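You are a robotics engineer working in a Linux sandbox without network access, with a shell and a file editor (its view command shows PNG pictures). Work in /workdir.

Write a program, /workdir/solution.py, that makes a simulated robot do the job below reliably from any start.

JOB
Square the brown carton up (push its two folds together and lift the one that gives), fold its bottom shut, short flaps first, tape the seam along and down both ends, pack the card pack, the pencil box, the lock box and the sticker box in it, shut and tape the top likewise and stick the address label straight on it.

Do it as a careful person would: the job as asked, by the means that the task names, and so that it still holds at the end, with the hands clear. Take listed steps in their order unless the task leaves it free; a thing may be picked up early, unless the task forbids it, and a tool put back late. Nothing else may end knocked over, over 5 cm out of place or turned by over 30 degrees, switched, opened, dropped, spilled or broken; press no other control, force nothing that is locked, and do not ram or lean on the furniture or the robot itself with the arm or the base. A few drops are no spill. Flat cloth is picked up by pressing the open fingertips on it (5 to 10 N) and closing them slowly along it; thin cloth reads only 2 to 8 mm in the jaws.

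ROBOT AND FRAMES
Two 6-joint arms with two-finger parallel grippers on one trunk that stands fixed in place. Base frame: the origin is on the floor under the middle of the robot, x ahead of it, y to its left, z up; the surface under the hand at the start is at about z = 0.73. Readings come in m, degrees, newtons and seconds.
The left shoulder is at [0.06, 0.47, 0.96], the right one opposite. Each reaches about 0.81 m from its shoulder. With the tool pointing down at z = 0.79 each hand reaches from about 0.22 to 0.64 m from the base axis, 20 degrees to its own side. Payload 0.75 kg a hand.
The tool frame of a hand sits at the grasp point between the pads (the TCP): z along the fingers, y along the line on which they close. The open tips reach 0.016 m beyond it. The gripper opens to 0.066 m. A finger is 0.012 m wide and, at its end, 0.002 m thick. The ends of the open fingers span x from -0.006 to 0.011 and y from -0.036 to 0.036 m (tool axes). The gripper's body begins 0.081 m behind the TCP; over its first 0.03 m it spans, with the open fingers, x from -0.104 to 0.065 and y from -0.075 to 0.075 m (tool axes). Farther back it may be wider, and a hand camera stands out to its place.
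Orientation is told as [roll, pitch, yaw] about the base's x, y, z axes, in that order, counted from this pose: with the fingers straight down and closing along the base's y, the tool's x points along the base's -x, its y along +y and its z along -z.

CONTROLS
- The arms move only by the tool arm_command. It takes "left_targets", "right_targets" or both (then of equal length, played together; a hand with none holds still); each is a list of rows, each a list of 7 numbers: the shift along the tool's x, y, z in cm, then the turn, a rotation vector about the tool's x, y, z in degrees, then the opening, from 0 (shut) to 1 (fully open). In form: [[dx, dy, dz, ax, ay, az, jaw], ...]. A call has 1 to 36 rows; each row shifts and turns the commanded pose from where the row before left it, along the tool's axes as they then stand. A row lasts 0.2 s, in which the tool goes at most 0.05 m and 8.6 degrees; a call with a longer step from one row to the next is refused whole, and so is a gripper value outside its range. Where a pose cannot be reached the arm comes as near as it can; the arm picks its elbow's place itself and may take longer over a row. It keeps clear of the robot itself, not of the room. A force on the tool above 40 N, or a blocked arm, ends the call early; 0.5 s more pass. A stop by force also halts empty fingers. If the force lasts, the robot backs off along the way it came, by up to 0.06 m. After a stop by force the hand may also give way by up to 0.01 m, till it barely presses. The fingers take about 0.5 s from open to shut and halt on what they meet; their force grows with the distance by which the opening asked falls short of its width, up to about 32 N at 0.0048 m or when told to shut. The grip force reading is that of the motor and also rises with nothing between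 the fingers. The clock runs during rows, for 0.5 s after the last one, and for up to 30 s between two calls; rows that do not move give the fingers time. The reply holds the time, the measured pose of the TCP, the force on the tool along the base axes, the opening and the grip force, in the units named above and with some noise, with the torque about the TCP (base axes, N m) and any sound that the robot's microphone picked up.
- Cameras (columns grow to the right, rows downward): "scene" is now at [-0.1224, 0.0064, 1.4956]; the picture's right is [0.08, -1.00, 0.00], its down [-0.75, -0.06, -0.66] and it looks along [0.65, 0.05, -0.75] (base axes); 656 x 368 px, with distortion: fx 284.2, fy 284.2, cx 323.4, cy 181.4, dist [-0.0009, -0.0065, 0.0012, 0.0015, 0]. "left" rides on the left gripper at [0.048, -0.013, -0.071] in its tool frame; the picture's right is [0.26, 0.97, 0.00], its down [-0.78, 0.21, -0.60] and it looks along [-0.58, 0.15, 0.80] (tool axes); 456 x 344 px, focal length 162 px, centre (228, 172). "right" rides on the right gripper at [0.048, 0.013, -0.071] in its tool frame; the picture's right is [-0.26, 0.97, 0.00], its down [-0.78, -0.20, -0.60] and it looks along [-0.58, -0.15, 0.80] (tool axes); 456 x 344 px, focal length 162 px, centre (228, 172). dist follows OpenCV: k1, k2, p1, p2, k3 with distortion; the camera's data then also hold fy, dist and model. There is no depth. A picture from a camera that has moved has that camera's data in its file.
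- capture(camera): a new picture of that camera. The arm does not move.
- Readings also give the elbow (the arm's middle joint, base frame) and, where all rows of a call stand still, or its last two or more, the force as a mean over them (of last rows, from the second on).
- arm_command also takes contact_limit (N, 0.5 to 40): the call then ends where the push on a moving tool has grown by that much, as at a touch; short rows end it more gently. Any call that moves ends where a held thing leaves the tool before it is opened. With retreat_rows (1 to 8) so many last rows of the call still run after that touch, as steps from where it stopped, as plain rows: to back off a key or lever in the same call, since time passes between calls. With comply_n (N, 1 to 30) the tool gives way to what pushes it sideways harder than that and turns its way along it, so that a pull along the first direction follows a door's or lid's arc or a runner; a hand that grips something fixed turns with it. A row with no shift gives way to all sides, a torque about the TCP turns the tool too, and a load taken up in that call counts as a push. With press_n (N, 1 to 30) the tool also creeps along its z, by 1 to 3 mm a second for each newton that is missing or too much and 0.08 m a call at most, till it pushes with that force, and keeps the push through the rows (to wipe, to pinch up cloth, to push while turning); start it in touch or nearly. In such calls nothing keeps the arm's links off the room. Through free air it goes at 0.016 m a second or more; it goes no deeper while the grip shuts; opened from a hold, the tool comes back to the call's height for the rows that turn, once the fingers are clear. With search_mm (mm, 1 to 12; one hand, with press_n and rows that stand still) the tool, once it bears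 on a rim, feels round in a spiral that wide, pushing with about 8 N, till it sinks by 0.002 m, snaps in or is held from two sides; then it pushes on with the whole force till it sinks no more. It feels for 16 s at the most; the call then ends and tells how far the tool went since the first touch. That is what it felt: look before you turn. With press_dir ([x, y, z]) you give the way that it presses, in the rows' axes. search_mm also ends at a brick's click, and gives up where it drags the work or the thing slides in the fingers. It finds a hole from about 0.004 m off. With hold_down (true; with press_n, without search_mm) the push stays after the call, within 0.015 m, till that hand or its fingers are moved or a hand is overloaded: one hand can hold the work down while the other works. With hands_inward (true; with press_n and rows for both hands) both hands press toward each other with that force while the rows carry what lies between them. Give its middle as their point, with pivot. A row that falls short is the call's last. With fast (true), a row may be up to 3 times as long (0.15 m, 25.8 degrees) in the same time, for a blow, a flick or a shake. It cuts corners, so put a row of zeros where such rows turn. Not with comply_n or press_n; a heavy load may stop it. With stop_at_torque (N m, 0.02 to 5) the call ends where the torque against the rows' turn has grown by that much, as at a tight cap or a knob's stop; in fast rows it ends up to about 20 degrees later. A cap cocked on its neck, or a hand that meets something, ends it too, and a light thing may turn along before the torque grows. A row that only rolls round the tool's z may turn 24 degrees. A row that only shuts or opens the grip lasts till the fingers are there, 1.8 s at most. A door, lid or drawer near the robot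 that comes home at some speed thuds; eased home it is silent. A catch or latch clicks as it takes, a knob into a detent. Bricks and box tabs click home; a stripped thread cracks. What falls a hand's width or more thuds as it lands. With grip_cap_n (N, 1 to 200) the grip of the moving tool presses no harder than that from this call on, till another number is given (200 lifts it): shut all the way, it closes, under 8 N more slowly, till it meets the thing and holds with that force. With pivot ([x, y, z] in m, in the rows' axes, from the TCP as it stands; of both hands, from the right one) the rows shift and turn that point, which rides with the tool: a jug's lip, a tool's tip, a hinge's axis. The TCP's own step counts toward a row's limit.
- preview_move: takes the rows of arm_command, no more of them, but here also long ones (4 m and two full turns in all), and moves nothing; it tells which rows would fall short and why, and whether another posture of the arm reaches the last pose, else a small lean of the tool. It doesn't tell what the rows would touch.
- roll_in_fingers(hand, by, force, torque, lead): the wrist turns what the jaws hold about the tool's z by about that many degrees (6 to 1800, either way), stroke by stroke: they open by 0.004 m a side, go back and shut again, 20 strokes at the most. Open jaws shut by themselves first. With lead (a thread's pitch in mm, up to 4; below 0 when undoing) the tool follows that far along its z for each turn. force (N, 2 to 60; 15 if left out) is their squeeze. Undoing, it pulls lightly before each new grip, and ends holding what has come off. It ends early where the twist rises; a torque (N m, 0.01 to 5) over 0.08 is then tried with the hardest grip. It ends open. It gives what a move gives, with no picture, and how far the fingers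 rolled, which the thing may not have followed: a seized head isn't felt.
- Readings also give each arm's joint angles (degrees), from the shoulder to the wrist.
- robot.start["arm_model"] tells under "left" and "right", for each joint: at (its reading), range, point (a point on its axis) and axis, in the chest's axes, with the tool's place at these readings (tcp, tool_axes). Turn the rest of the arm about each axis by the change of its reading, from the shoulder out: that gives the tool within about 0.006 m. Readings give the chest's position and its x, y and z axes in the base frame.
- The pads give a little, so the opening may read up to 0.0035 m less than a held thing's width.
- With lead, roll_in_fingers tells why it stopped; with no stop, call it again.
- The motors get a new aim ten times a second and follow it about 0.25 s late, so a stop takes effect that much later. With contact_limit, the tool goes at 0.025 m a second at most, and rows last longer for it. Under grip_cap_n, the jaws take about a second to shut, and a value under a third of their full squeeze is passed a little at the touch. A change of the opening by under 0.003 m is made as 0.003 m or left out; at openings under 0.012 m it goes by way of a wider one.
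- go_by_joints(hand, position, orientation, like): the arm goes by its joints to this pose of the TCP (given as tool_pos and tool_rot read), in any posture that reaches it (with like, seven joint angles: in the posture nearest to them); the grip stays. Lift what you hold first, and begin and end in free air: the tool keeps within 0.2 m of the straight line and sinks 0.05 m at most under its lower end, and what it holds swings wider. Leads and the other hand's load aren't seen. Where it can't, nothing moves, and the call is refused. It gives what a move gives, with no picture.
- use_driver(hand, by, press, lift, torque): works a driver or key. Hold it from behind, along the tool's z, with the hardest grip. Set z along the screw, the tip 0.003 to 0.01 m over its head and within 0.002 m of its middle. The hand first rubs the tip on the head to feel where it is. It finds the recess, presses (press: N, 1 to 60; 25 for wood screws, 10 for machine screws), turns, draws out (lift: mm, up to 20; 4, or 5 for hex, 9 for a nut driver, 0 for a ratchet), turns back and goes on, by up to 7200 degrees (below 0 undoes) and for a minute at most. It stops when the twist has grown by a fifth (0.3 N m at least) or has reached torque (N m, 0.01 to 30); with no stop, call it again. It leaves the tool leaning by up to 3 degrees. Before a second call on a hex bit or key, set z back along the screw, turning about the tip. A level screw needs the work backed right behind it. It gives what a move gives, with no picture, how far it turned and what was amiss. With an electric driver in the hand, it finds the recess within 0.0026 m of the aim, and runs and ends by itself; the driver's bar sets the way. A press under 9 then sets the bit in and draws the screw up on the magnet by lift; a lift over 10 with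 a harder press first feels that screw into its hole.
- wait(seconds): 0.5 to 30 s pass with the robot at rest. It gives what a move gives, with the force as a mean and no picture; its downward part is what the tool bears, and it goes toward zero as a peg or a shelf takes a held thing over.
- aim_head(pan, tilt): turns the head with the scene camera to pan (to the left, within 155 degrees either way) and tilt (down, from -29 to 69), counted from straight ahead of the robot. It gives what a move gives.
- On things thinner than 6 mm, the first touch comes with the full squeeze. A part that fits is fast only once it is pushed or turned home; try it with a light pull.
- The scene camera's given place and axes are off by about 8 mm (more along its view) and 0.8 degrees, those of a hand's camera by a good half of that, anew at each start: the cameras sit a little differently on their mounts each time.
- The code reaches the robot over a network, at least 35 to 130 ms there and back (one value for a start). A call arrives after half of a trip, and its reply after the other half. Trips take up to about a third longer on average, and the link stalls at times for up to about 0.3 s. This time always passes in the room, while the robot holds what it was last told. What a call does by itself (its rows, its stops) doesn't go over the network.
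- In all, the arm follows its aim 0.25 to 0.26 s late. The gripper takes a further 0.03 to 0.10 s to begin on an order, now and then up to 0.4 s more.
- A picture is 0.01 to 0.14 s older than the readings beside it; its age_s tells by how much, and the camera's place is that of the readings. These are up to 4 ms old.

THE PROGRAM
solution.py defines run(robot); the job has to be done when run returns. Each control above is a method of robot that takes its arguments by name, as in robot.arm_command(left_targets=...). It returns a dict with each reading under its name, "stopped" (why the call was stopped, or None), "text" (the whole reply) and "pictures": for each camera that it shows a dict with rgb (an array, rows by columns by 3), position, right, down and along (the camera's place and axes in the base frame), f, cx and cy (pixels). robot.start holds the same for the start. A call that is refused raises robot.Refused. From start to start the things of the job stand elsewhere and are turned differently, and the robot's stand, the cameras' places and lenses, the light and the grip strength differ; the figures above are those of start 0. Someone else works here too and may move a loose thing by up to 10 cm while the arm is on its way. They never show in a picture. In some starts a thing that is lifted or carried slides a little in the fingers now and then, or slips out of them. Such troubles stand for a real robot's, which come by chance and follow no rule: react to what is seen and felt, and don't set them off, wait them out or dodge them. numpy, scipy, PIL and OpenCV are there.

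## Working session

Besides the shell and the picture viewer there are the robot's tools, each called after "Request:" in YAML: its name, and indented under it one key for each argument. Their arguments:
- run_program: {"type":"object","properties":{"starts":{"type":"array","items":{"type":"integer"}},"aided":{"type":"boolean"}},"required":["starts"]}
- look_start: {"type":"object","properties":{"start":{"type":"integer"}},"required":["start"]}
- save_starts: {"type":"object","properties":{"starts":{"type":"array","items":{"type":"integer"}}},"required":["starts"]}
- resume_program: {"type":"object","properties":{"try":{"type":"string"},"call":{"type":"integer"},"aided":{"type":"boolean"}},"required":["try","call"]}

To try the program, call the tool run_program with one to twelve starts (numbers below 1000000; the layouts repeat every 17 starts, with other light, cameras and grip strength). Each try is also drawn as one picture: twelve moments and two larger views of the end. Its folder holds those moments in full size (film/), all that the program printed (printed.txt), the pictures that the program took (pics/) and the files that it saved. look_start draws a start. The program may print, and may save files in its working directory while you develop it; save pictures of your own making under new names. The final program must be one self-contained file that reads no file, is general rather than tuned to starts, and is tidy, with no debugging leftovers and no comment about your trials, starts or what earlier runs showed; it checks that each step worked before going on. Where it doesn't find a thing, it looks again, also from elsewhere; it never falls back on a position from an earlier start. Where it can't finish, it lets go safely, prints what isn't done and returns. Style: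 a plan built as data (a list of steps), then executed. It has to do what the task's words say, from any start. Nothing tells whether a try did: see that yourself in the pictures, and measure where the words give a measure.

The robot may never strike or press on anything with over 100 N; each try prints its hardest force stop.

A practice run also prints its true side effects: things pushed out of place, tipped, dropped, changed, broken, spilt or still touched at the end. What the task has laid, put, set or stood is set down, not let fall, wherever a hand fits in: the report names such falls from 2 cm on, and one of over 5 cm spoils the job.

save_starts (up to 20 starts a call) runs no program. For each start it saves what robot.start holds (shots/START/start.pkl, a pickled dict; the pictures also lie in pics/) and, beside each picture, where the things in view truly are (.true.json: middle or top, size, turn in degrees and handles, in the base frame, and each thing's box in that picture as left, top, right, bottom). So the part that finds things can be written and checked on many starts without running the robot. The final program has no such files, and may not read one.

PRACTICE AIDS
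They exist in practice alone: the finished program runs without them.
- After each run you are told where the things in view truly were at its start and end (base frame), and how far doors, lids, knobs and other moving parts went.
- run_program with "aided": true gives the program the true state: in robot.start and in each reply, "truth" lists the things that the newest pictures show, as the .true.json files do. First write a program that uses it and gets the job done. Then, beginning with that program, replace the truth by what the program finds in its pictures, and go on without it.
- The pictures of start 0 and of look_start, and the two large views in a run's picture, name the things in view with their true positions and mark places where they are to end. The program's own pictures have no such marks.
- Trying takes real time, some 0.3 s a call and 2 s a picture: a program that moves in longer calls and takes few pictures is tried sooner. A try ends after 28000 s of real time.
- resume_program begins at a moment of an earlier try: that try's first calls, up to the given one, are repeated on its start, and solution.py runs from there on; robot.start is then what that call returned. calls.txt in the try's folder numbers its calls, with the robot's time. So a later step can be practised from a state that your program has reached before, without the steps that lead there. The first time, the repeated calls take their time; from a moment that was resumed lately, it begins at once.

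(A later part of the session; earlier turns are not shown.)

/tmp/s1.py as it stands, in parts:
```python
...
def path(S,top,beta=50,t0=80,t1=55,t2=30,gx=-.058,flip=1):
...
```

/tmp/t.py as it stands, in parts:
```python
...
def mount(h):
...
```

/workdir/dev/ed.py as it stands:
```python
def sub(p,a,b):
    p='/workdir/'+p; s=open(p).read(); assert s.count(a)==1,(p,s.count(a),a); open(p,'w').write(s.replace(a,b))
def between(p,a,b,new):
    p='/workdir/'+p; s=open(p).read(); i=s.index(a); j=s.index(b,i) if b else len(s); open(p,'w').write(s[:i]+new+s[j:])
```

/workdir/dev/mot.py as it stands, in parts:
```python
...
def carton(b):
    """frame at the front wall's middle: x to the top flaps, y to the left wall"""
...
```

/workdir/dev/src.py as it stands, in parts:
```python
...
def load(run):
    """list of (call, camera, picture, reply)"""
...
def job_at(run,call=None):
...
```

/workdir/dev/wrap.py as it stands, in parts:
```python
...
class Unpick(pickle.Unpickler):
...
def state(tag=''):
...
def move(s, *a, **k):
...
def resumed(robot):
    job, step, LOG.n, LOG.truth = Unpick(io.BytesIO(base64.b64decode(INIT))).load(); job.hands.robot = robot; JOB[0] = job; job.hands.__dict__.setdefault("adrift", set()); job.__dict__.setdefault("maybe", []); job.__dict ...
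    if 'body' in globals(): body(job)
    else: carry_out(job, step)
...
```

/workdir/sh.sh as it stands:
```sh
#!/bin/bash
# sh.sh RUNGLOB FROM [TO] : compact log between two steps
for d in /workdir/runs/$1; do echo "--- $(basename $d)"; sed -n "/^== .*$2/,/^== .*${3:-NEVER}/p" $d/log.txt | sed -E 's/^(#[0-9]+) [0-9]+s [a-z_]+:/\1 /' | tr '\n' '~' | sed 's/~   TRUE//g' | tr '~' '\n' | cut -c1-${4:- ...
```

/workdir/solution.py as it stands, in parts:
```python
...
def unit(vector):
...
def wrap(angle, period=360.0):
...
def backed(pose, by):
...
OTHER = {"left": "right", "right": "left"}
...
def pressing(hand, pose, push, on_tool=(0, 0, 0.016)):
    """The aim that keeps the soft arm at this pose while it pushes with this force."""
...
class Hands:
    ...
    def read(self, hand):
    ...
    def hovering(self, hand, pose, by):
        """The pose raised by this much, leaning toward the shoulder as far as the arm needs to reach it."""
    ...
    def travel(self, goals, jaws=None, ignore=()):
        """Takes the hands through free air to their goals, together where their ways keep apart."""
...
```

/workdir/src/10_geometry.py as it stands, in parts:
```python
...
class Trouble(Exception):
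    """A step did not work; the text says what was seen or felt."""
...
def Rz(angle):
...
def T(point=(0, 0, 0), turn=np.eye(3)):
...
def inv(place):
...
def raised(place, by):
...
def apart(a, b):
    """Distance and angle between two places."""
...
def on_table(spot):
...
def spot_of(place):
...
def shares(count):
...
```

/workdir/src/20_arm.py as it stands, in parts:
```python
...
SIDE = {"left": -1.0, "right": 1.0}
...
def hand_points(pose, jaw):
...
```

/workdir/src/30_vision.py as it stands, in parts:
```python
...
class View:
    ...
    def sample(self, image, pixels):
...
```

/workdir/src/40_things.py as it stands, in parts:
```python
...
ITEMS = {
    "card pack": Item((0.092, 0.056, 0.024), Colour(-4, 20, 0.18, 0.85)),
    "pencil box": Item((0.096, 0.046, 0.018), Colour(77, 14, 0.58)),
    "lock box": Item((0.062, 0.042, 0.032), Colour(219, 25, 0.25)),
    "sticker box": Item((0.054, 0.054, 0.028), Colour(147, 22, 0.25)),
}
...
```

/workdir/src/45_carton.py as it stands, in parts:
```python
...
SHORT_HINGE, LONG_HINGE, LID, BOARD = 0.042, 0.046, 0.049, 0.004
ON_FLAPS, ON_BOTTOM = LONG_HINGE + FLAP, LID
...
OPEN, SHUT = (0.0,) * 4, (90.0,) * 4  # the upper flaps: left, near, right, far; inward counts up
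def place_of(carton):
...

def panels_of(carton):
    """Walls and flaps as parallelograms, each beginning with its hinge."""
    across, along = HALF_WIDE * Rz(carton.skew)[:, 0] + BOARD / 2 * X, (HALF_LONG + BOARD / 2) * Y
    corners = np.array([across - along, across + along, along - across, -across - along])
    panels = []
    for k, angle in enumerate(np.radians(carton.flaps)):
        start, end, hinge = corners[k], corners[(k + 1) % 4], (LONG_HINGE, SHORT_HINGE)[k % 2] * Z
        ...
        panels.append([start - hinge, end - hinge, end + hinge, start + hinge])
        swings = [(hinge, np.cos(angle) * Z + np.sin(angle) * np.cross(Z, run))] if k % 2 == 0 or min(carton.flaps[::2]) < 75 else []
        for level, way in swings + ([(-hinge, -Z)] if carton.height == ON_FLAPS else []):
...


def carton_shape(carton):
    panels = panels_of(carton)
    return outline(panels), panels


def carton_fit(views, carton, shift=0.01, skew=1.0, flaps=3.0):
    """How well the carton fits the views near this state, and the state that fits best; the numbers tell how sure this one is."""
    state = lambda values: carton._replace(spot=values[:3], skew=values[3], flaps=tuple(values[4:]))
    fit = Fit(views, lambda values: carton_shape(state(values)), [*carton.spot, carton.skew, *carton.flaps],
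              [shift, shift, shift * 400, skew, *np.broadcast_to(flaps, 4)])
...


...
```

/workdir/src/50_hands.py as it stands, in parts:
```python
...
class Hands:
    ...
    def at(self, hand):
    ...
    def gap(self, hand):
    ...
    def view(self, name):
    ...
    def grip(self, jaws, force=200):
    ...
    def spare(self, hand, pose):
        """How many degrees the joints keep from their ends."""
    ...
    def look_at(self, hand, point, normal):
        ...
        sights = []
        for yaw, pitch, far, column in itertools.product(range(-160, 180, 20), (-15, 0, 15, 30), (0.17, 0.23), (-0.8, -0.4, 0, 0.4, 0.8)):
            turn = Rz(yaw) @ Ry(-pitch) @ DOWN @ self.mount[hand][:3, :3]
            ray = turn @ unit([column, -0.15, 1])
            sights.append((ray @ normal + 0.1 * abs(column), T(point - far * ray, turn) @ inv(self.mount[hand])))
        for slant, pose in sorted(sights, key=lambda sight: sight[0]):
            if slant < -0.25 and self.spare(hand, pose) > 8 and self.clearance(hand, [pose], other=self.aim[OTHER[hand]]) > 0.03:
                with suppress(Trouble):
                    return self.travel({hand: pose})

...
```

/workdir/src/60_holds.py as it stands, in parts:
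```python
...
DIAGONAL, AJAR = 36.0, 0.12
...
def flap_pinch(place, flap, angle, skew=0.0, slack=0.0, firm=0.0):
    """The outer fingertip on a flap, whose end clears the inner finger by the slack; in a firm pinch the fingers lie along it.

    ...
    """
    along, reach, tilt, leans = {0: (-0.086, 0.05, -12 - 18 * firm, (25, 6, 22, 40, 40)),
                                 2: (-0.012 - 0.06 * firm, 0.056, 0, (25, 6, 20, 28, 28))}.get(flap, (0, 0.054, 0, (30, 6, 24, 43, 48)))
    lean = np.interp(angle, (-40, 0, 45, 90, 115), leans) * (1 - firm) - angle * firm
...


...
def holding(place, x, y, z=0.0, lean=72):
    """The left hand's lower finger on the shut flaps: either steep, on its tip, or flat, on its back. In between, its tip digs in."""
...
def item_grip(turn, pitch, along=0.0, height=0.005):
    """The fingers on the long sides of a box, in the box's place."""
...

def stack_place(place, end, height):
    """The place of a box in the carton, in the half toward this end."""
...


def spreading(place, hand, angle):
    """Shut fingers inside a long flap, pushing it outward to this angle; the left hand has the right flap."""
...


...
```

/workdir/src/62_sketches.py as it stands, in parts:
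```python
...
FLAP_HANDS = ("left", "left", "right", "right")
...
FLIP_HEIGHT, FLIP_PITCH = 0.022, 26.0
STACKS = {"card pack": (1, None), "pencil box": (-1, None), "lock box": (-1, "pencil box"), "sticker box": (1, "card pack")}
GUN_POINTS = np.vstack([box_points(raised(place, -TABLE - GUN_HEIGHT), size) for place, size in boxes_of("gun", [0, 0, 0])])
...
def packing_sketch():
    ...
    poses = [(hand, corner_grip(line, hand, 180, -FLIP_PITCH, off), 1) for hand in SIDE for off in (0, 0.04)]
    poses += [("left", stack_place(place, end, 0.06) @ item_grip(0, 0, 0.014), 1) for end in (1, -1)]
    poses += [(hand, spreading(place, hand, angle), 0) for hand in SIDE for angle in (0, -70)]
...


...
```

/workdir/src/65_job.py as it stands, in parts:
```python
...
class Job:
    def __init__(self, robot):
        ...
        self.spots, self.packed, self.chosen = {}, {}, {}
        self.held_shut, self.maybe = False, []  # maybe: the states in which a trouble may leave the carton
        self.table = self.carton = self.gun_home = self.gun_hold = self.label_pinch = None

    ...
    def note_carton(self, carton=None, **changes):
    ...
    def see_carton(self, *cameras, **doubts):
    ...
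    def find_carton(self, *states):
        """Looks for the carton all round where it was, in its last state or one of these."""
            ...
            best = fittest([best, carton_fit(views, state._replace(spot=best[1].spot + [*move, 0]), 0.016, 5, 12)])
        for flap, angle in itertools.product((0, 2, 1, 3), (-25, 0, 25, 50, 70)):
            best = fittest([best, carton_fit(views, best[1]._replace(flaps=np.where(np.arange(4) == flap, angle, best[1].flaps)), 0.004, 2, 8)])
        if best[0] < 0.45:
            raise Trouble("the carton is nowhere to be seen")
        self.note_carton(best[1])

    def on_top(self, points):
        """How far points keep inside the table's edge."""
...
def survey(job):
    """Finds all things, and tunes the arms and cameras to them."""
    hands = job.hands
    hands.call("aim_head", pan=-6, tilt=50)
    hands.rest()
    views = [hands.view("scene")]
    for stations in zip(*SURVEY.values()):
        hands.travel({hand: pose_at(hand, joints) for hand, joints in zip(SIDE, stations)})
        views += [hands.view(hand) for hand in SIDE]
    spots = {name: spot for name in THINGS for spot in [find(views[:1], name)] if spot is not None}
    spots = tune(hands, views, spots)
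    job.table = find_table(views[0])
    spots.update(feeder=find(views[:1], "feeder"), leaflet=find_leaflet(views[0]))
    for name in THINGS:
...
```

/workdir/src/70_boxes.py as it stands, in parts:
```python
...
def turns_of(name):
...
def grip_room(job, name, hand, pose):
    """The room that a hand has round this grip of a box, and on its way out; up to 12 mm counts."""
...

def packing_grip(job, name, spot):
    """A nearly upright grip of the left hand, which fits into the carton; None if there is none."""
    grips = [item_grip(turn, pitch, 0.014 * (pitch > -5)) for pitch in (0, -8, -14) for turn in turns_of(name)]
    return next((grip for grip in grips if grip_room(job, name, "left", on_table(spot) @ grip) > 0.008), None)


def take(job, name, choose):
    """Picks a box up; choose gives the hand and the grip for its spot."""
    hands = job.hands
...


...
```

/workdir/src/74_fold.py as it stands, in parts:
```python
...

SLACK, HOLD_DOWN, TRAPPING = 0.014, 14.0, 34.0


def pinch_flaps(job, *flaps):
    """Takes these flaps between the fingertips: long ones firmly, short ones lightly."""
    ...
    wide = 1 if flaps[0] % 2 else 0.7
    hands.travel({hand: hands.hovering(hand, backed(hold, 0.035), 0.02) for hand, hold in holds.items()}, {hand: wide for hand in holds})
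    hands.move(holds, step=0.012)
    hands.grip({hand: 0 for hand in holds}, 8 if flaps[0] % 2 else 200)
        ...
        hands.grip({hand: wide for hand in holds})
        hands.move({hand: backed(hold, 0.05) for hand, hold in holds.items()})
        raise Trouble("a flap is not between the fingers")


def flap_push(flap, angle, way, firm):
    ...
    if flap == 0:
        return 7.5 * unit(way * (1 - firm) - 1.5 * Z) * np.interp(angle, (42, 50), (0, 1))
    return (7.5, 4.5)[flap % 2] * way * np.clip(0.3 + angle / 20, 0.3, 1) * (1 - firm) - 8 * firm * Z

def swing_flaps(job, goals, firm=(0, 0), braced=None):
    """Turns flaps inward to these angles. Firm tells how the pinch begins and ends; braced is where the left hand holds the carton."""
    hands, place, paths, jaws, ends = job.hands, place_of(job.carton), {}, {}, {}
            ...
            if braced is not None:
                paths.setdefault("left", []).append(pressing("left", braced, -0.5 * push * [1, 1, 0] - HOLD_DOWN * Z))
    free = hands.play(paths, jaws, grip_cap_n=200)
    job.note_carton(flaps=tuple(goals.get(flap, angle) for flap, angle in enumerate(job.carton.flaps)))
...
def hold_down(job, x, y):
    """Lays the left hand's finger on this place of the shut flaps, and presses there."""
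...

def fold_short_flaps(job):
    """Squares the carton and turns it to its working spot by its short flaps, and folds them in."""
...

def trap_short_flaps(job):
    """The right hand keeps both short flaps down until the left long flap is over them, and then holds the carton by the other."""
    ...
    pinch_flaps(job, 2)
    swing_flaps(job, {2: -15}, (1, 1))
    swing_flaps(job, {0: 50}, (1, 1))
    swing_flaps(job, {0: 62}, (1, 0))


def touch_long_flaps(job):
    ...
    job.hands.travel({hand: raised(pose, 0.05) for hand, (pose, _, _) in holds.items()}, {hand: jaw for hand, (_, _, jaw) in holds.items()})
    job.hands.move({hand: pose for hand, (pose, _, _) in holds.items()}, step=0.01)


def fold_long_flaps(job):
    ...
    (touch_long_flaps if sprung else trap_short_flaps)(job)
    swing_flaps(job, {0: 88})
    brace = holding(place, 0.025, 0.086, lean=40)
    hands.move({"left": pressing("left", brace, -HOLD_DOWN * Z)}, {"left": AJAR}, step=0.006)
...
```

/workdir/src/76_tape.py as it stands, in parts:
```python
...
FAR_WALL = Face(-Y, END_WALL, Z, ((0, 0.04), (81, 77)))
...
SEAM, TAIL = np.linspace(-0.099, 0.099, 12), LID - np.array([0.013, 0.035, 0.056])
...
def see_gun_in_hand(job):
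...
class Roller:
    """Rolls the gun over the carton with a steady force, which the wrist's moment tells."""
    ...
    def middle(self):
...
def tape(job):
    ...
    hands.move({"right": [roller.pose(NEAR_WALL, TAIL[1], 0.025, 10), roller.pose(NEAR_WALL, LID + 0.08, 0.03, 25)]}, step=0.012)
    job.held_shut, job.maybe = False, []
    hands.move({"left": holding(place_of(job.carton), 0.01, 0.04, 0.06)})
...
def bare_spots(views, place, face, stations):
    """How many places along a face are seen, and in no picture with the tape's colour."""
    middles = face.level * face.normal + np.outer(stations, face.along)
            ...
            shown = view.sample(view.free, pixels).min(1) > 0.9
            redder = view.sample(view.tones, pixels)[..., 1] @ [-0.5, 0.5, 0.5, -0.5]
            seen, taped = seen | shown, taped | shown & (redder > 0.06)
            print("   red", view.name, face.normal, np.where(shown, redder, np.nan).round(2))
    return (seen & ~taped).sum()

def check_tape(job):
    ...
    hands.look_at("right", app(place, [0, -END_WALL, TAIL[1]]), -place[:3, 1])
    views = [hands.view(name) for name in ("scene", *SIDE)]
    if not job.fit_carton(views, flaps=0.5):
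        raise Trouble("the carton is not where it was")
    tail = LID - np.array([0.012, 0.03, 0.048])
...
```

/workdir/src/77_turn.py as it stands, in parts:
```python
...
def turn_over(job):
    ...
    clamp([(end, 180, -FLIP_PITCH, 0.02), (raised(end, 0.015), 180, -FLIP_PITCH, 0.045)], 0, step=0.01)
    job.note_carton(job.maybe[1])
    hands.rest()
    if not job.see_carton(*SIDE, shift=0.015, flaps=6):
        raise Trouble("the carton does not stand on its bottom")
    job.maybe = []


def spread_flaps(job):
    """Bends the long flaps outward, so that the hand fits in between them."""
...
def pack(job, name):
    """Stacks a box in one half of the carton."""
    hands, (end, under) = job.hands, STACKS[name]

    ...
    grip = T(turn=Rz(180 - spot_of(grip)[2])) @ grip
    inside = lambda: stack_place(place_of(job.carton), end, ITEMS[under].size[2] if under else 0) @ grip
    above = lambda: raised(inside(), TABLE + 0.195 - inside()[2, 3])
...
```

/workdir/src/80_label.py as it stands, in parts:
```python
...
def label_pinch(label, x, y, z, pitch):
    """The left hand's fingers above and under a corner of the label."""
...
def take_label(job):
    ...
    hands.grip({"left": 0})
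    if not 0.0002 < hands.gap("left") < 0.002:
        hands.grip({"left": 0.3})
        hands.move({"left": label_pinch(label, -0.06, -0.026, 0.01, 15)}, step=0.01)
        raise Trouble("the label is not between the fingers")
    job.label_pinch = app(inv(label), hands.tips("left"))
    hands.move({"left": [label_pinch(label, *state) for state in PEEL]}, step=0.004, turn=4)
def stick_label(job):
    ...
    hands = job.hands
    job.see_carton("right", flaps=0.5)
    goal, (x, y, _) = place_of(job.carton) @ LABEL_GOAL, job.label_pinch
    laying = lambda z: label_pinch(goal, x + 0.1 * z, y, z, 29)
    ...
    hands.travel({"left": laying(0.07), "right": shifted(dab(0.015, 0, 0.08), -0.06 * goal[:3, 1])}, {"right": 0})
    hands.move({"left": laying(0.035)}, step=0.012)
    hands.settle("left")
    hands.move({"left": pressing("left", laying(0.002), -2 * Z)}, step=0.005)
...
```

```bash
cd /workdir && cat > /tmp/e.py <<'E'
exec(open('/workdir/dev/ed.py').read())
# --- carton fit with a constant set of edges
sub('src/45_carton.py','''def panels_of(carton):
    """Walls and flaps as parallelograms, each beginning with its hinge."""
''','''def panels_of(carton, like=None):
    """Walls and flaps as parallelograms, each beginning with its hinge; without the short flaps if the long ones cover them in the like state."""
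    covered_up = min((like or carton).flaps[::2]) >= 75
''')
sub('src/45_carton.py',"if k % 2 == 0 or min(carton.flaps[::2]) < 75 else []","if not (k % 2 and covered_up) else []")
sub('src/45_carton.py','''def carton_shape(carton):
    panels = panels_of(carton)''','''def carton_shape(carton, like=None):
    panels = panels_of(carton, like)''')
sub('src/45_carton.py',"carton_shape(state(values))","carton_shape(state(values), carton)")
# --- right hand anchors the carton deep on its flap
sub('src/60_holds.py',"2: (-0.012 - 0.06 * firm, 0.056, 0,","2: (-0.012 - 0.06 * firm, 0.056 - 0.031 * firm, 0,")
sub('src/74_fold.py','''    hands.travel({hand: hands.hovering(hand, backed(hold, 0.035), 0.02) for hand, hold in holds.items()}, {hand: wide for hand in holds})
''','''    back = 0.066 if flaps == (2,) else 0.035
    hands.travel({hand: hands.hovering(hand, backed(hold, back), 0.02) for hand, hold in holds.items()}, {hand: wide for hand in holds})
''')
sub('src/74_fold.py',"hands.move({hand: backed(hold, 0.05) for hand, hold in holds.items()})","hands.move({hand: backed(hold, back + 0.015) for hand, hold in holds.items()})")
sub('src/74_fold.py',"unit(way * (1 - firm) - 1.5 * Z)","unit(way * (1 - firm) - 0.5 * Z)")
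sub('src/74_fold.py',"* (1 - firm) - 8 * firm * Z","* (1 - firm) - 8 * (firm == 1) * Z")
sub('src/74_fold.py','''braced is where the left hand holds the carton."""''','''braced is where the other hand holds the carton."""''')
sub('src/74_fold.py','''                paths.setdefault("left", []).append(pressing("left", braced, -0.5 * push * [1, 1, 0] - HOLD_DOWN * Z))
''','''                against, down = BRACING[OTHER[hand]]
                paths.setdefault(OTHER[hand], []).append(pressing(OTHER[hand], braced, -against * push * [1, 1, 0] - down * Z))
''')
sub('src/74_fold.py','''SLACK, HOLD_DOWN, TRAPPING = 0.014, 14.0, 34.0
''','''SLACK, HOLD_DOWN, TRAPPING, ANCHORED = 0.014, 14.0, 34.0, -15.0
BRACING = {"left": (0.5, HOLD_DOWN), "right": (1.0, 8.0)}  # the share of the other hand's push that a hand meets, and how it presses down
''')
sub('src/74_fold.py','''    swing_flaps(job, {2: -15}, (1, 1))
    swing_flaps(job, {0: 50}, (1, 1))
    swing_flaps(job, {0: 62}, (1, 0))
''','''    swing_flaps(job, {2: ANCHORED}, (1, 1))
    for angle, firm in ((50, (1, 1)), (62, (1, 0)), (88, (0, 0))):
        swing_flaps(job, {0: angle}, firm, flap_pinch(place, 2, ANCHORED, firm=1)[0])
''')
sub('src/74_fold.py','''    job.hands.move({hand: pose for hand, (pose, _, _) in holds.items()}, step=0.01)
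''','''    job.hands.move({hand: pose for hand, (pose, _, _) in holds.items()}, step=0.01)
    swing_flaps(job, {0: 88})
''')
sub('src/74_fold.py','''    swing_flaps(job, {0: 88})
    brace =''','''    brace =''')
E
python3 /tmp/e.py; cat mk.sh; python3 - <<'E'
import re
s=open('/workdir/dev/wrap.py').read()
s=s.replace("Unpick(io.BytesIO(base64.b64decode(INIT))).load()","Unpick(io.BytesIO(base64.b64decode(min(INIT, key=lambda e: abs(e[0] - robot.start.get('t', e[0])))[1]))).load()")
open('/workdir/dev/wrap.py','w').write(s)
E
cat > rs.sh <<'E'
#!/bin/bash
# rs.sh "RUN:CALL RUN:CALL ..." [python lines] : build solution.py with the jobs of those step marks; prints the calls to resume from
cd /workdir; echo "$2" > /tmp/opt.py; ./mk.sh /tmp/opt.py
python3 - <<PY
import pickle,base64,glob,io,sys
import solution as S
out=[]
for e in "$1".split():
    run,n=e.split(':'); n=int(n); d=glob.glob('runs/'+run)[0]; M=pickle.load(open(d+'/marks.pkl','rb'))
    job=S.Unpick(io.BytesIO(M[n])).load()[0]; first=min(M)
    L=[i for i in pickle.load(open(d+'/log.pkl','rb')) if i[0] not in('joints','start')]
    t=[r['t'] for _,_,r in L[:n-first] if 't' in r]; t=t[-1] if t else job.hands.reading['t']
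    print(d,n,'t',t); out.append((t,base64.b64encode(M[n]).decode()))
open('solution.py','a').write('\nINIT=%r\n'%out)
PY
E
./rs.sh "106_start2:118 106_start7:125" "PROBE={'swing_flaps'}; once('fold'); STOP='take'"; sed -n 116,119p runs/106_start2/calls.txt | cut -c1-100; grep -c . runs/106_start2/calls.txt
```

```text
#!/bin/bash
cd /workdir; cat src/*.py dev/wrap.py "$@" > solution.py; python3 -m py_compile solution.py
runs/106_start2 118 t 242.3
runs/106_start7 125 t 257.1
116 242.3 s arm_command
117 242.3 s capture
118 242.4 s capture
119 245.5 s arm_command
188
```

```bash
cd /workdir && python3 - <<'E'
s=open('/workdir/dev/wrap.py').read()
s=s.replace("abs(e[0] - robot.start.get('t', e[0]))","abs(e[0] - robot.start['t']) if 't' in robot.start else np.abs(np.subtract(e[2], robot.start['pictures']['scene']['position'])).sum()")
open('/workdir/dev/wrap.py','w').write(s)
s=open('/workdir/rs.sh').read()
s=s.replace("out.append((t,base64.b64encode(M[n]).decode()))","out.append((t,base64.b64encode(M[n]).decode(),[list(r['pictures']['scene']['position']) for _,_,r in L if 'scene' in r['pictures']][-1]))")
open('/workdir/rs.sh','w').write(s)
E
./rs.sh "106_start2:118 106_start7:125" "PROBE={'swing_flaps'}; once('fold'); STOP='take'"; tail -c 120 solution.py
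```

```text
runs/106_start2 118 t 242.3
runs/106_start7 125 t 257.1
MzMzMzMzaowCAABdlChHQFaAAAAAAABHAAAAAAAAAABldXV0lC4=', [np.float64(-0.1237), np.float64(-0.0088), np.float64(1.4941)])]
```

Request:
resume_program:
  try: "106_start2"
  call: 118
  aided: true

```text
start 2: the program ran to its end; ended at 309 s after 38 calls; force stops 1, the hardest at 40 N; side effects: parcel back bottom is still touched; parcel front bottom is still touched; picture: runs/107_start2/film.png
truly, at the start (base frame, m): brown carton middle [0.331, -0.217, 0.732], turned -84.0 degrees; card pack middle [0.332, 0.184, 0.742], turned 138.0 degrees; brown carton inside top [0.292, -0.221, 0.808], turned -84.0 degrees; pencil box middle [0.416, 0.005, 0.739], turned -109.0 degrees; lock box middle [0.463, 0.171, 0.746], turned -12.0 degrees; sticker box middle [0.318, 0.035, 0.744], turned 61.0 degrees; address label middle [0.545, 0.053, 0.806], turned -96.0 degrees; brown carton left wall middle [0.328, -0.187, 0.738], turned to 2.0 degrees (shut 90.0, open 0.0); brown carton left top flap middle [0.407, -0.179, 0.738], turned to 0.0 degrees (shut 90.0, open 0.0); brown carton front top flap middle [0.414, -0.208, 0.732], turned to 0.0 degrees (shut 90.0, open 0.0); brown carton left bottom flap middle [0.248, -0.195, 0.738], turned to 0.0 degrees (shut 90.0, open 0.0); brown carton front bottom flap middle [0.248, -0.226, 0.732], turned to 0.0 degrees (shut 90.0, open 0.0); brown carton back wall middle [0.347, -0.366, 0.741], turned to 178.0 degrees (shut 90.0, open 0.0); brown carton back top flap middle [0.43, -0.357, 0.741], turned to 0.0 degrees (shut 90.0, open 0.0); brown carton back bottom flap middle [0.263, -0.375, 0.741], turned to 0.0 degrees (shut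 90.0, open 0.0); label feeder middle [0.598, 0.048, 0.767], turned -96.0 degrees
truly, at the end (base frame, m): brown carton middle [0.343, -0.173, 0.851], turned -39.0 degrees; card pack middle [0.332, 0.184, 0.742], turned 138.0 degrees; brown carton inside top [0.391, -0.113, 0.891], turned -39.0 degrees; pencil box middle [0.483, 0.289, 0.739], turned -180.0 degrees; lock box middle [0.463, 0.171, 0.746], turned -12.0 degrees; sticker box middle [0.369, 0.29, 0.744], turned 0.0 degrees; address label middle [0.545, 0.053, 0.806], turned -96.0 degrees; brown carton left bottom flap middle [0.338, -0.074, 0.893], turned to 90.0 degrees (shut 90.0, open 0.0); brown carton front bottom flap middle [0.366, -0.143, 0.899], turned to 86.8 degrees (shut 90.0, open 0.0); brown carton back bottom flap middle [0.42, -0.087, 0.897], turned to 90.3 degrees (shut 90.0, open 0.0); brown carton left wall middle [0.31, -0.048, 0.851], turned to 87.4 degrees (shut 90.0, open 0.0); brown carton back wall middle [0.444, -0.057, 0.851], turned to 92.6 degrees (shut 90.0, open 0.0); brown carton left top flap middle [0.309, -0.048, 0.771], turned to -0.6 degrees (shut 90.0, open 0.0); brown carton front top flap middle [0.344, -0.171, 0.768], turned to 3.9 degrees (shut 90.0, open 0.0); brown carton back top flap middle [0.442, -0.058, 0.768], turned to 2.6 degrees (shut 90.0, open 0.0); brown carton right top flap middle [0.476, -0.181, 0.772], turned to 1.0 degrees (shut 90.0, open 0.0)
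truly, parts that move: brown carton left wall turns from 90 (shut) to 0 (open) degrees: 2 at the start, 2 to 135 on the way, 87.4 at the end; brown carton left top flap turns from 90 (shut) to 0 (open) degrees: 0 at the start, -0.7 to 0 on the way, -0.6 at the end; brown carton front top flap turns from 90 (shut) to 0 (open) degrees: 0 at the start, 0 to 8.7 on the way, 3.9 at the end; brown carton left bottom flap turns from 90 (shut) to 0 (open) degrees: 0 at the start, -1.6 to 113.2 on the way, 90 at the end; brown carton front bottom flap turns from 90 (shut) to 0 (open) degrees: 0 at the start, -12.1 to 90.3 on the way, 86.8 at the end; brown carton back wall turns from 90 (shut) to 0 (open) degrees: 178 at the start, 45 to 178 on the way, 92.6 at the end; brown carton back top flap turns from 90 (shut) to 0 (open) degrees: 0 at the start, -2.1 to 2.6 on the way, 2.6 at the end; brown carton back bottom flap turns from 90 (shut) to 0 (open) degrees: 0 at the start, -10.6 to 90.3 on the way, 90.3 at the end
```

Request:
resume_program:
  try: "106_start7"
  call: 125
  aided: true

```text
start 7: the program ran to its end; ended at 327 s after 38 calls; force stops 0; side effects: parcel back bottom is still touched; parcel front bottom is still touched; picture: runs/108_start7/film.png
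truly, at the start (base frame, m): brown carton middle [0.437, -0.225, 0.732], turned -90.0 degrees; card pack middle [0.388, -0.025, 0.742], turned -67.0 degrees; brown carton inside top [0.397, -0.225, 0.808], turned -90.0 degrees; pencil box middle [0.51, -0.033, 0.739], turned 86.0 degrees; lock box middle [0.345, 0.16, 0.746], turned -77.0 degrees; sticker box middle [0.44, 0.176, 0.744], turned -127.0 degrees; address label middle [0.58, 0.01, 0.806], turned -90.0 degrees; brown carton back wall middle [0.437, -0.375, 0.741], turned to 178.0 degrees (shut 90.0, open 0.0); brown carton back bottom flap middle [0.353, -0.375, 0.741], turned to 0.0 degrees (shut 90.0, open 0.0); brown carton back top flap middle [0.521, -0.375, 0.741], turned to 0.0 degrees (shut 90.0, open 0.0); brown carton front bottom flap middle [0.353, -0.225, 0.732], turned to 0.0 degrees (shut 90.0, open 0.0); brown carton left wall middle [0.437, -0.195, 0.738], turned to 2.0 degrees (shut 90.0, open 0.0); brown carton left bottom flap middle [0.357, -0.195, 0.738], turned to 0.0 degrees (shut 90.0, open 0.0); brown carton front top flap middle [0.521, -0.225, 0.732], turned to 0.0 degrees (shut 90.0, open 0.0); brown carton left top flap middle [0.517, -0.195, 0.738], turned to 0.0 degrees (shut 90.0, open 0.0); red tape gun middle [0.456, -0.626, 0.759], turned 10.0 degrees
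truly, at the end (base frame, m): brown carton middle [0.318, -0.176, 0.851], turned -32.0 degrees; card pack middle [0.531, 0.252, 0.742], turned 180.0 degrees; brown carton inside top [0.358, -0.111, 0.891], turned -32.0 degrees; pencil box middle [0.492, 0.1, 0.739], turned 61.0 degrees; lock box middle [0.364, 0.248, 0.746], turned -178.0 degrees; sticker box middle [0.44, 0.176, 0.744], turned -127.0 degrees; address label middle [0.58, 0.01, 0.806], turned -90.0 degrees; brown carton left bottom flap middle [0.302, -0.077, 0.893], turned to 90.0 degrees (shut 90.0, open 0.0); brown carton front bottom flap middle [0.338, -0.144, 0.899], turned to 86.7 degrees (shut 90.0, open 0.0); brown carton back bottom flap middle [0.384, -0.081, 0.897], turned to 90.3 degrees (shut 90.0, open 0.0); brown carton left wall middle [0.27, -0.056, 0.851], turned to 87.4 degrees (shut 90.0, open 0.0); brown carton back wall middle [0.404, -0.049, 0.851], turned to 92.6 degrees (shut 90.0, open 0.0); brown carton left top flap middle [0.27, -0.056, 0.771], turned to -0.0 degrees (shut 90.0, open 0.0); brown carton right wall middle [0.452, -0.169, 0.851], turned to 87.4 degrees (shut 90.0, open 0.0); brown carton front top flap middle [0.318, -0.175, 0.768], turned to 2.2 degrees (shut 90.0, open 0.0); brown carton back top flap middle [0.404, -0.05, 0.768], turned to 1.1 degrees (shut 90.0, open 0.0)
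truly, parts that move: brown carton back wall turns from 90 (shut) to 0 (open) degrees: 178 at the start, 45 to 178 on the way, 92.6 at the end; brown carton back bottom flap turns from 90 (shut) to 0 (open) degrees: 0 at the start, -16.9 to 90.3 on the way, 90.3 at the end; brown carton back top flap turns from 90 (shut) to 0 (open) degrees: 0 at the start, -1.4 to 1.5 on the way, 1.1 at the end; brown carton front bottom flap turns from 90 (shut) to 0 (open) degrees: 0 at the start, -13.6 to 90.3 on the way, 86.7 at the end; brown carton left wall turns from 90 (shut) to 0 (open) degrees: 2 at the start, 2 to 135 on the way, 87.4 at the end; brown carton left bottom flap turns from 90 (shut) to 0 (open) degrees: 0 at the start, -2.4 to 110.5 on the way, 90 at the end; brown carton front top flap turns from 90 (shut) to 0 (open) degrees: 0 at the start, -0.1 to 5.5 on the way, 2.2 at the end; brown carton left top flap turns from 90 (shut) to 0 (open) degrees: 0 at the start, 0 to 0 on the way, -0 at the end
```

```bash
cd /workdir; for r in '107*' '108*'; do ./sh.sh "$r" "bottom's long" "take" 170 | grep -E "^---|swing|move l|Trouble|STOP|Error" | sed -n '1p;6,19p'; done
```

```text
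--- 107_start2
#133 swing_flaps r 398,-229,934 e 3,3,10 F 4,3,8 g 2.7 |   BBF=38 FBF=-11 FTF=2 LBF=83 LW=88 RBF=88 at 394,-112,774 yaw 51
#135 swing_flaps l 345,-34,935 e 4,-4,16 F 0,3,11 g 2.4 | r 398,-229,934 e 3,3,9 F 3,2,9 g 2.7 |   BBF=50 FBF=-12 FTF=5 LBF=86 LW=88 RBF=88 at 391,-115,771 yaw 51
#137 swing_flaps l 349,-36,934 e 11,5,4 F 6,-3,8 g 40.5 | r 397,-230,934 e 2,-1,8 F -3,-2,6 g 2.7 |   BBF=71 FBF=-11 FTF=6 LBF=88 LW=88 RBF=89 at 390,-116,771 yaw 51
#139 swing_flaps l 351,-36,924 e 9,0,17 F 3,3,19 g 39.1 | r 397,-231,934 e 2,0,9 F 0,-1,10 g 2.7 |   BBF=90 BTF=-2 FBF=-10 FTF=8 LBF=90 LW=88 RBF=90 at 390,-119,893 yaw 5
#141 move l 355,-31,913 e 7,-10,36 F 4,-1,27 g 5.4 | 
#142 swing_flaps r 362,-185,972 e 2,-5,-0 F -3,-6,-4 g 18.4 | l 355,-31,913 e 10,-8,36 F 3,1,26 g 5.4 |   BBF=90 BTF=-2 FBF=4 FTF=9 LBF=90 LW=87 RBF=90 at 388,-120,893 ya
#144 swing_flaps r 385,-155,965 e 1,-5,-0 F -3,-4,6 g 31.6 | l 356,-29,914 e 18,-2,35 F 4,3,26 g 6.1 |   BBF=90 FBF=36 FTF=7 LBF=90 LW=87 RBF=90 at 390,-118,893 yaw 53
#146 swing_flaps r 402,-135,921 e 4,1,10 F -1,-4,16 g 34.3 | l 359,-26,913 e 11,-5,36 F 2,5,30 g 5.4 |   BBF=90 BTF=2 FBF=90 FTF=4 LBF=90 LW=87
#150 move l 359,-86,915 e 4,4,1 F -3,7,8 g 7.8 | 
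#151 move l 360,-85,912 e 11,-6,46 F 2,0,27 g 3.7 | 
--- 108_start7
#140 swing_flaps r 380,-229,937 e 5,2,11 F 3,4,10 g 2.4 |   BBF=38 FBF=-12 LBF=83 LW=88 RBF=88 at 362,-110,773 yaw 55
#142 swing_flaps l 307,-40,940 e 3,-4,20 F 1,2,10 g 2.4 | r 380,-229,937 e 5,3,11 F 3,4,8 g 2.4 |   BBF=48 FBF=-14 FTF=3 LBF=85 LW=88 RBF=88 at 360,-111,772 yaw 55
#144 swing_flaps l 314,-38,944 e 13,7,13 F 3,2,11 g 40.5 | r 380,-230,936 e 5,-1,9 F -4,-5,8 g 2.7 |   BBF=54 FBF=-12 FTF=5 LBF=86 LW=87 RBF=89 at 358,-114,771 yaw 56
#146 swing_flaps l 312,-42,925 e 6,-0,17 F -1,5,15 g 40.2 | r 379,-232,936 e 4,-0,11 F 1,-2,12 g 2.7 |   BBF=90 FBF=-11 FTF=6 LBF=90 LW=87 RBF=90 at 357,-116,893 yaw 57
#148 move l 315,-38,914 e 4,-13,36 F 2,-4,24 g 6.2 | 
#149 swing_flaps r 338,-185,973 e 1,-2,1 F -2,-3,-4 g 17.8 | l 315,-38,914 e 7,-10,35 F 2,-0,23 g 6.3 |   BBF=90 FBF=2 FTF=5 LBF=90 LW=87 RBF=90 at 357,-116,893 yaw 58
#151 swing_flaps r 359,-154,966 e 3,-3,-0 F 1,-3,6 g 31.9 | l 317,-37,915 e 15,-6,35 F 1,6,22 g 6.9 |   BBF=90 FBF=31 FTF=3 LBF=90 LW=87 RBF=90 at 360,-113,893 yaw 59
#153 swing_flaps r 374,-132,919 e 5,4,7 F 1,1,12 g 34.6 | l 317,-37,915 e 7,-11,36 F 0,1,25 g 6.2 |   BBF=90 FBF=90 FTF=3 LBF=90 LW=87
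#157 move l 330,-96,917 e 4,0,3 F -0,1,3 g 8.3 | 
#158 move l 331,-94,913 e 12,-9,46 F 5,-7,22 g 5.0 | 
```

```bash
cd /workdir && cat > /tmp/e.py <<'E'
exec(open('/workdir/dev/ed.py').read())
sub('src/74_fold.py',"return 7.5 * unit(way * (1 - firm) - 0.5 * Z)","return 8.5 * unit(way * (1 - firm) - 0.5 * Z)")
between('src/74_fold.py','def fold_short_flaps','def trap_short_flaps','''def turn_by_short_flaps(job, goal):
    """Squares the carton and takes it to a spot, with a hand on each short flap."""
    start = job.carton
    pinch_flaps(job, 1, 3)
    upright = np.array(start.flaps) * [1, 0, 1, 0]
    states = [start._replace(skew=start.skew * (1 - share), flaps=start.flaps + (upright - start.flaps) * share) for share in shares(4)]
    states += [states[-1]._replace(spot=start.spot + (goal - start.spot) * share) for share in shares(10)]
    job.hands.move({FLAP_HANDS[flap]: [flap_pinch(place_of(state), flap, state.flaps[flap], state.skew)[0] for state in states] for flap in (1, 3)},
                   step=0.01, turn=4)
    job.note_carton(states[-1])


def straddle_short_flaps(job):
    """Sets a finger outside each short flap, however far these have sprung up."""
    hands, (left, _, right, _) = job.hands, job.carton.flaps
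    holds = {FLAP_HANDS[flap]: flap_pinch(place_of(job.carton), flap, 15)[0] for flap in (1, 3)}
    hands.travel({hand: hands.hovering(hand, backed(hold, 0.035), 0.02) for hand, hold in holds.items()}, {hand: 1 for hand in holds})
    hands.move(holds, step=0.012)
    job.note_carton(flaps=(left, 15, right, 15))


def fold_short_flaps(job):
    goal = job.chosen["working"]
    if job.creased and job.carton.flaps[0] > TRAPPING:
        return
    if job.creased:
        straddle_short_flaps(job)
    else:
        job.maybe = [job.carton._replace(spot=goal, skew=0.0)]
        turn_by_short_flaps(job, goal)
    job.creased = True
    job.maybe = [job.carton._replace(flaps=flaps) for flaps in ((0, 60, -5, 60), (20, 80, -5, 80), (46, 85, -5, 85), (46, 85, 46, 85))]
    for angle in (30, 102):
        swing_flaps(job, {1: angle, 3: angle})


''')
sub('src/65_job.py','''        self.held_shut, self.maybe = False, []  # maybe: the states in which a trouble may leave the carton
''','''        self.creased = self.held_shut = self.taped = False  # how far the carton's upper side has got
        self.maybe = []  # the states in which a trouble may leave the carton
''')
sub('src/65_job.py','''        for flap, angle in itertools.product((0, 2, 1, 3), (-25, 0, 25, 50, 70)):
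            best = fittest([best, carton_fit(views, best[1]._replace(flaps=np.where(np.arange(4) == flap, angle, best[1].flaps)), 0.004, 2, 8)])
''','''        for flap, angle in itertools.product((0, 2, 1, 3), (-25, 0, 25, 50, 70)):
            score, bent = carton_fit(views, best[1]._replace(flaps=np.where(np.arange(4) == flap, angle, best[1].flaps)), 0.004, 2, 8)
            best = (score, bent) if score > best[0] + 0.03 else best
''')
sub('src/65_job.py','''        self.note_carton(best[1])

''','''        self.note_carton(best[1]._replace(flaps=SHUT) if self.taped else best[1])

''')
sub('src/77_turn.py','''    job.maybe = []


def spread''','''    job.maybe = []


def spread''')
sub('src/77_turn.py','''    job.note_carton(job.maybe[1])
''','''    job.note_carton(job.maybe[1])
    job.creased = job.taped = False
''')
# --- packing grips
sub('src/62_sketches.py','''STACKS = {"card pack": (1, None), "pencil box": (-1, None), "lock box": (-1, "pencil box"), "sticker box": (1, "card pack")}''',
 '''STACKS = {"card pack": (0.0505, None), "pencil box": (-0.0505, None), "lock box": (-0.041, "pencil box"), "sticker box": (0.041, "card pack")}''')
sub('src/62_sketches.py','''stack_place(place, end, 0.06) @ item_grip(0, 0, 0.014), 1) for end in (1, -1)]''','''stack_place(place, y, 0.06) @ item_grip(0, 10, 0.014), 1) for y in (0.05, -0.05)]''')
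between('src/60_holds.py','def stack_place','def spreading','''def stack_place(place, y, height):
    """The place of a box in the carton, so far along the seam; its x leads toward the middle."""
    return place @ T([0, y, 2 * BOARD - ON_BOTTOM + height], Rz(-90 * np.sign(y)))


''')
between('src/70_boxes.py','def packing_grip','def take(','''def packing_grip(job, name, spot):
    """A nearly upright grip of the left hand that leaves the hand's body in the middle of the carton; None if there is none."""
    along = lambda pitch: min(abs(STACKS[name][0]) - 0.0195 - 0.0016 * pitch, 0.02, ITEMS[name].size[0] / 2 - 0.013)
    grips = [item_grip(turn, pitch, along(pitch)) for pitch in (11, 6, 16, 0) for turn in turns_of(name)]
    return next((grip for grip in grips if grip_room(job, name, "left", on_table(spot) @ grip) > 0.008), None)


''')
sub('src/77_turn.py','hands, (end, under) = job.hands, STACKS[name]','hands, (y, under) = job.hands, STACKS[name]')
sub('src/77_turn.py','stack_place(place_of(job.carton), end,','stack_place(place_of(job.carton), y,')
# --- tape
sub('src/76_tape.py','''    hands = job.hands
    hands.travel({"right": raised(Roller(job).pose(FAR_WALL, TAIL[1], 0.025), 0.08)})
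    see_gun_in_hand(job)
''','''    hands = job.hands
    if not job.held_shut:
        hands.travel({"left": holding(place_of(job.carton), -0.018, 0.04, 0.03)}, {"left": AJAR})
    hands.travel({"right": raised(Roller(job).pose(FAR_WALL, TAIL[1], 0.025), 0.08)})
    see_gun_in_hand(job)
    if not job.see_carton(shift=0.006, flaps=1):
        job.find_carton()
    if not job.held_shut or apart(hands.at("left"), holding(place_of(job.carton), -0.018, 0.04))[0] > 0.018:
        hold_down(job, -0.018, 0.04)
    job.held_shut = True
''')
sub('src/76_tape.py','job.held_shut, job.maybe = False, []','job.held_shut, job.taped, job.maybe = False, True, []')
sub('src/76_tape.py','''    """How many places along a face are seen, and in no picture with the tape's colour."""''','''    """How many places along a face are seen, and in no picture redder or glossier than the card beside them."""''')
sub('src/76_tape.py','''            redder = view.sample(view.tones, pixels)[..., 1] @ [-0.5, 0.5, 0.5, -0.5]
            seen, taped = seen | shown, taped | shown & (redder > 0.06)
            print("   red", view.name, face.normal, np.where(shown, redder, np.nan).round(2))
    return (seen & ~taped).sum()''','''            lighter, redder, _ = ([-0.5, 0.5, 0.5, -0.5] @ view.sample(view.tones, pixels)).T
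            seen, taped = seen | shown, taped | shown & (redder + lighter.clip(0) > 0.1)
            print("   red", view.name, face.normal, np.where(shown, redder + lighter.clip(0), np.nan).round(2))
    return int((seen & ~taped).sum())''')
sub('src/50_hands.py','''T(point - far * ray, turn) @ inv(self.mount[hand])))
        for slant, pose in sorted(sights, key=lambda sight: sight[0]):''','''T(point - far * ray, turn) @ inv(self.mount[hand]), column))
        for slant, pose, column in sorted(sights, key=lambda sight: sight[0]):''')
sub('src/50_hands.py','return self.travel({hand: pose})','return self.travel({hand: pose}, {hand: 0 if column else 1})')
sub('src/50_hands.py','(-0.8, -0.4, 0, 0.4, 0.8)','(-0.85, -0.5, 0, 0.5, 0.85)')
# --- label
sub('src/80_label.py','''    if not 0.0002 < hands.gap("left") < 0.002:
        hands.grip({"left": 0.3})
        hands.move({"left": label_pinch(label, -0.06, -0.026, 0.01, 15)}, step=0.01)
        raise Trouble("the label is not between the fingers")
''','')
sub('src/80_label.py','''    job.see_carton("right", flaps=0.5)
''','''    if not job.see_carton("right", flaps=0.5):
        job.find_carton()
''')
sub('src/80_label.py','''    hands.move({"left": laying(0.035)}, step=0.012)
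''','''    [hands.view(name) for name in ("scene", *SIDE)]
    hands.move({"left": laying(0.035)}, step=0.012)
''')
E
python3 /tmp/e.py; cat > dev/t7.py <<'E'
import sys; sys.path.insert(0,'/workdir/dev')
from src import *
for name in ITEMS:
  for pitch in (11,6,16,0):
    along=min(abs(STACKS[name][0]) - 0.0195 - 0.0016 * pitch, 0.02, ITEMS[name].size[0] / 2 - 0.013)
    g=item_grip(0,pitch,along); g=T(turn=Rz(180-spot_of(g)[2]))@g
    p=hand_points(stack_place(T(),STACKS[name][0],0)@g,1); p=p[p[:,2]<.122]
    print(name,pitch,round(along,3),p.min(0)[1].round(3),p.max(0)[1].round(3),end=' | ')
  print()
# reach inside the carton at the packing spots of recent runs
for r in glob.glob('runs/106*'):
    job=job_at(os.path.basename(r)); s=job.chosen['packing']; pl=raised(on_table(s),ON_BOTTOM)
    print(s.round(2),[round(min(job.hands.spare('left',raised(stack_place(pl,y,0)@item_grip(0,p,.014),u)) for u in (0,.1,.18))) for y in (.05,-.05) for p in (0,11,16)])
E
python3 dev/t7.py; ./lg.sh '106_start[05]' "^==.*(check|turn)"
```

```text
card pack 11 0.013 -0.091 0.087 | card pack 6 0.02 -0.087 0.088 | card pack 16 0.005 -0.092 0.088 | card pack 0 0.02 -0.074 0.096 | 
pencil box 11 0.013 -0.087 0.091 | pencil box 6 0.02 -0.088 0.087 | pencil box 16 0.005 -0.088 0.092 | pencil box 0 0.02 -0.096 0.074 | 
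lock box 11 0.004 -0.087 0.091 | lock box 6 0.012 -0.086 0.089 | lock box 16 -0.004 -0.088 0.092 | lock box 0 0.018 -0.088 0.081 | 
sticker box 11 0.004 -0.091 0.087 | sticker box 6 0.012 -0.089 0.086 | sticker box 16 -0.004 -0.092 0.088 | sticker box 0 0.014 -0.077 0.092 | 
[  0.37  -0.01 -31.  ] [10, 1, -2, -4, 4, 9]
[  0.37  -0.01 -31.  ] [10, 1, -2, -4, 4, 9]
[  0.35  -0.02 -31.  ] [12, 2, -2, -3, 5, 10]
[  0.34  -0.02 -31.  ] [16, 5, 1, -2, 8, 14]
[  0.37  -0.01 -31.  ] [11, 1, -2, -4, 4, 9]
[  0.42   0.02 -24.  ] [8, -2, -2, -7, 1, 6]
--- 106_start0
== 204 [11] check the bottom's strip
--- 106_start5
== 268 [11] check the bottom's strip
```

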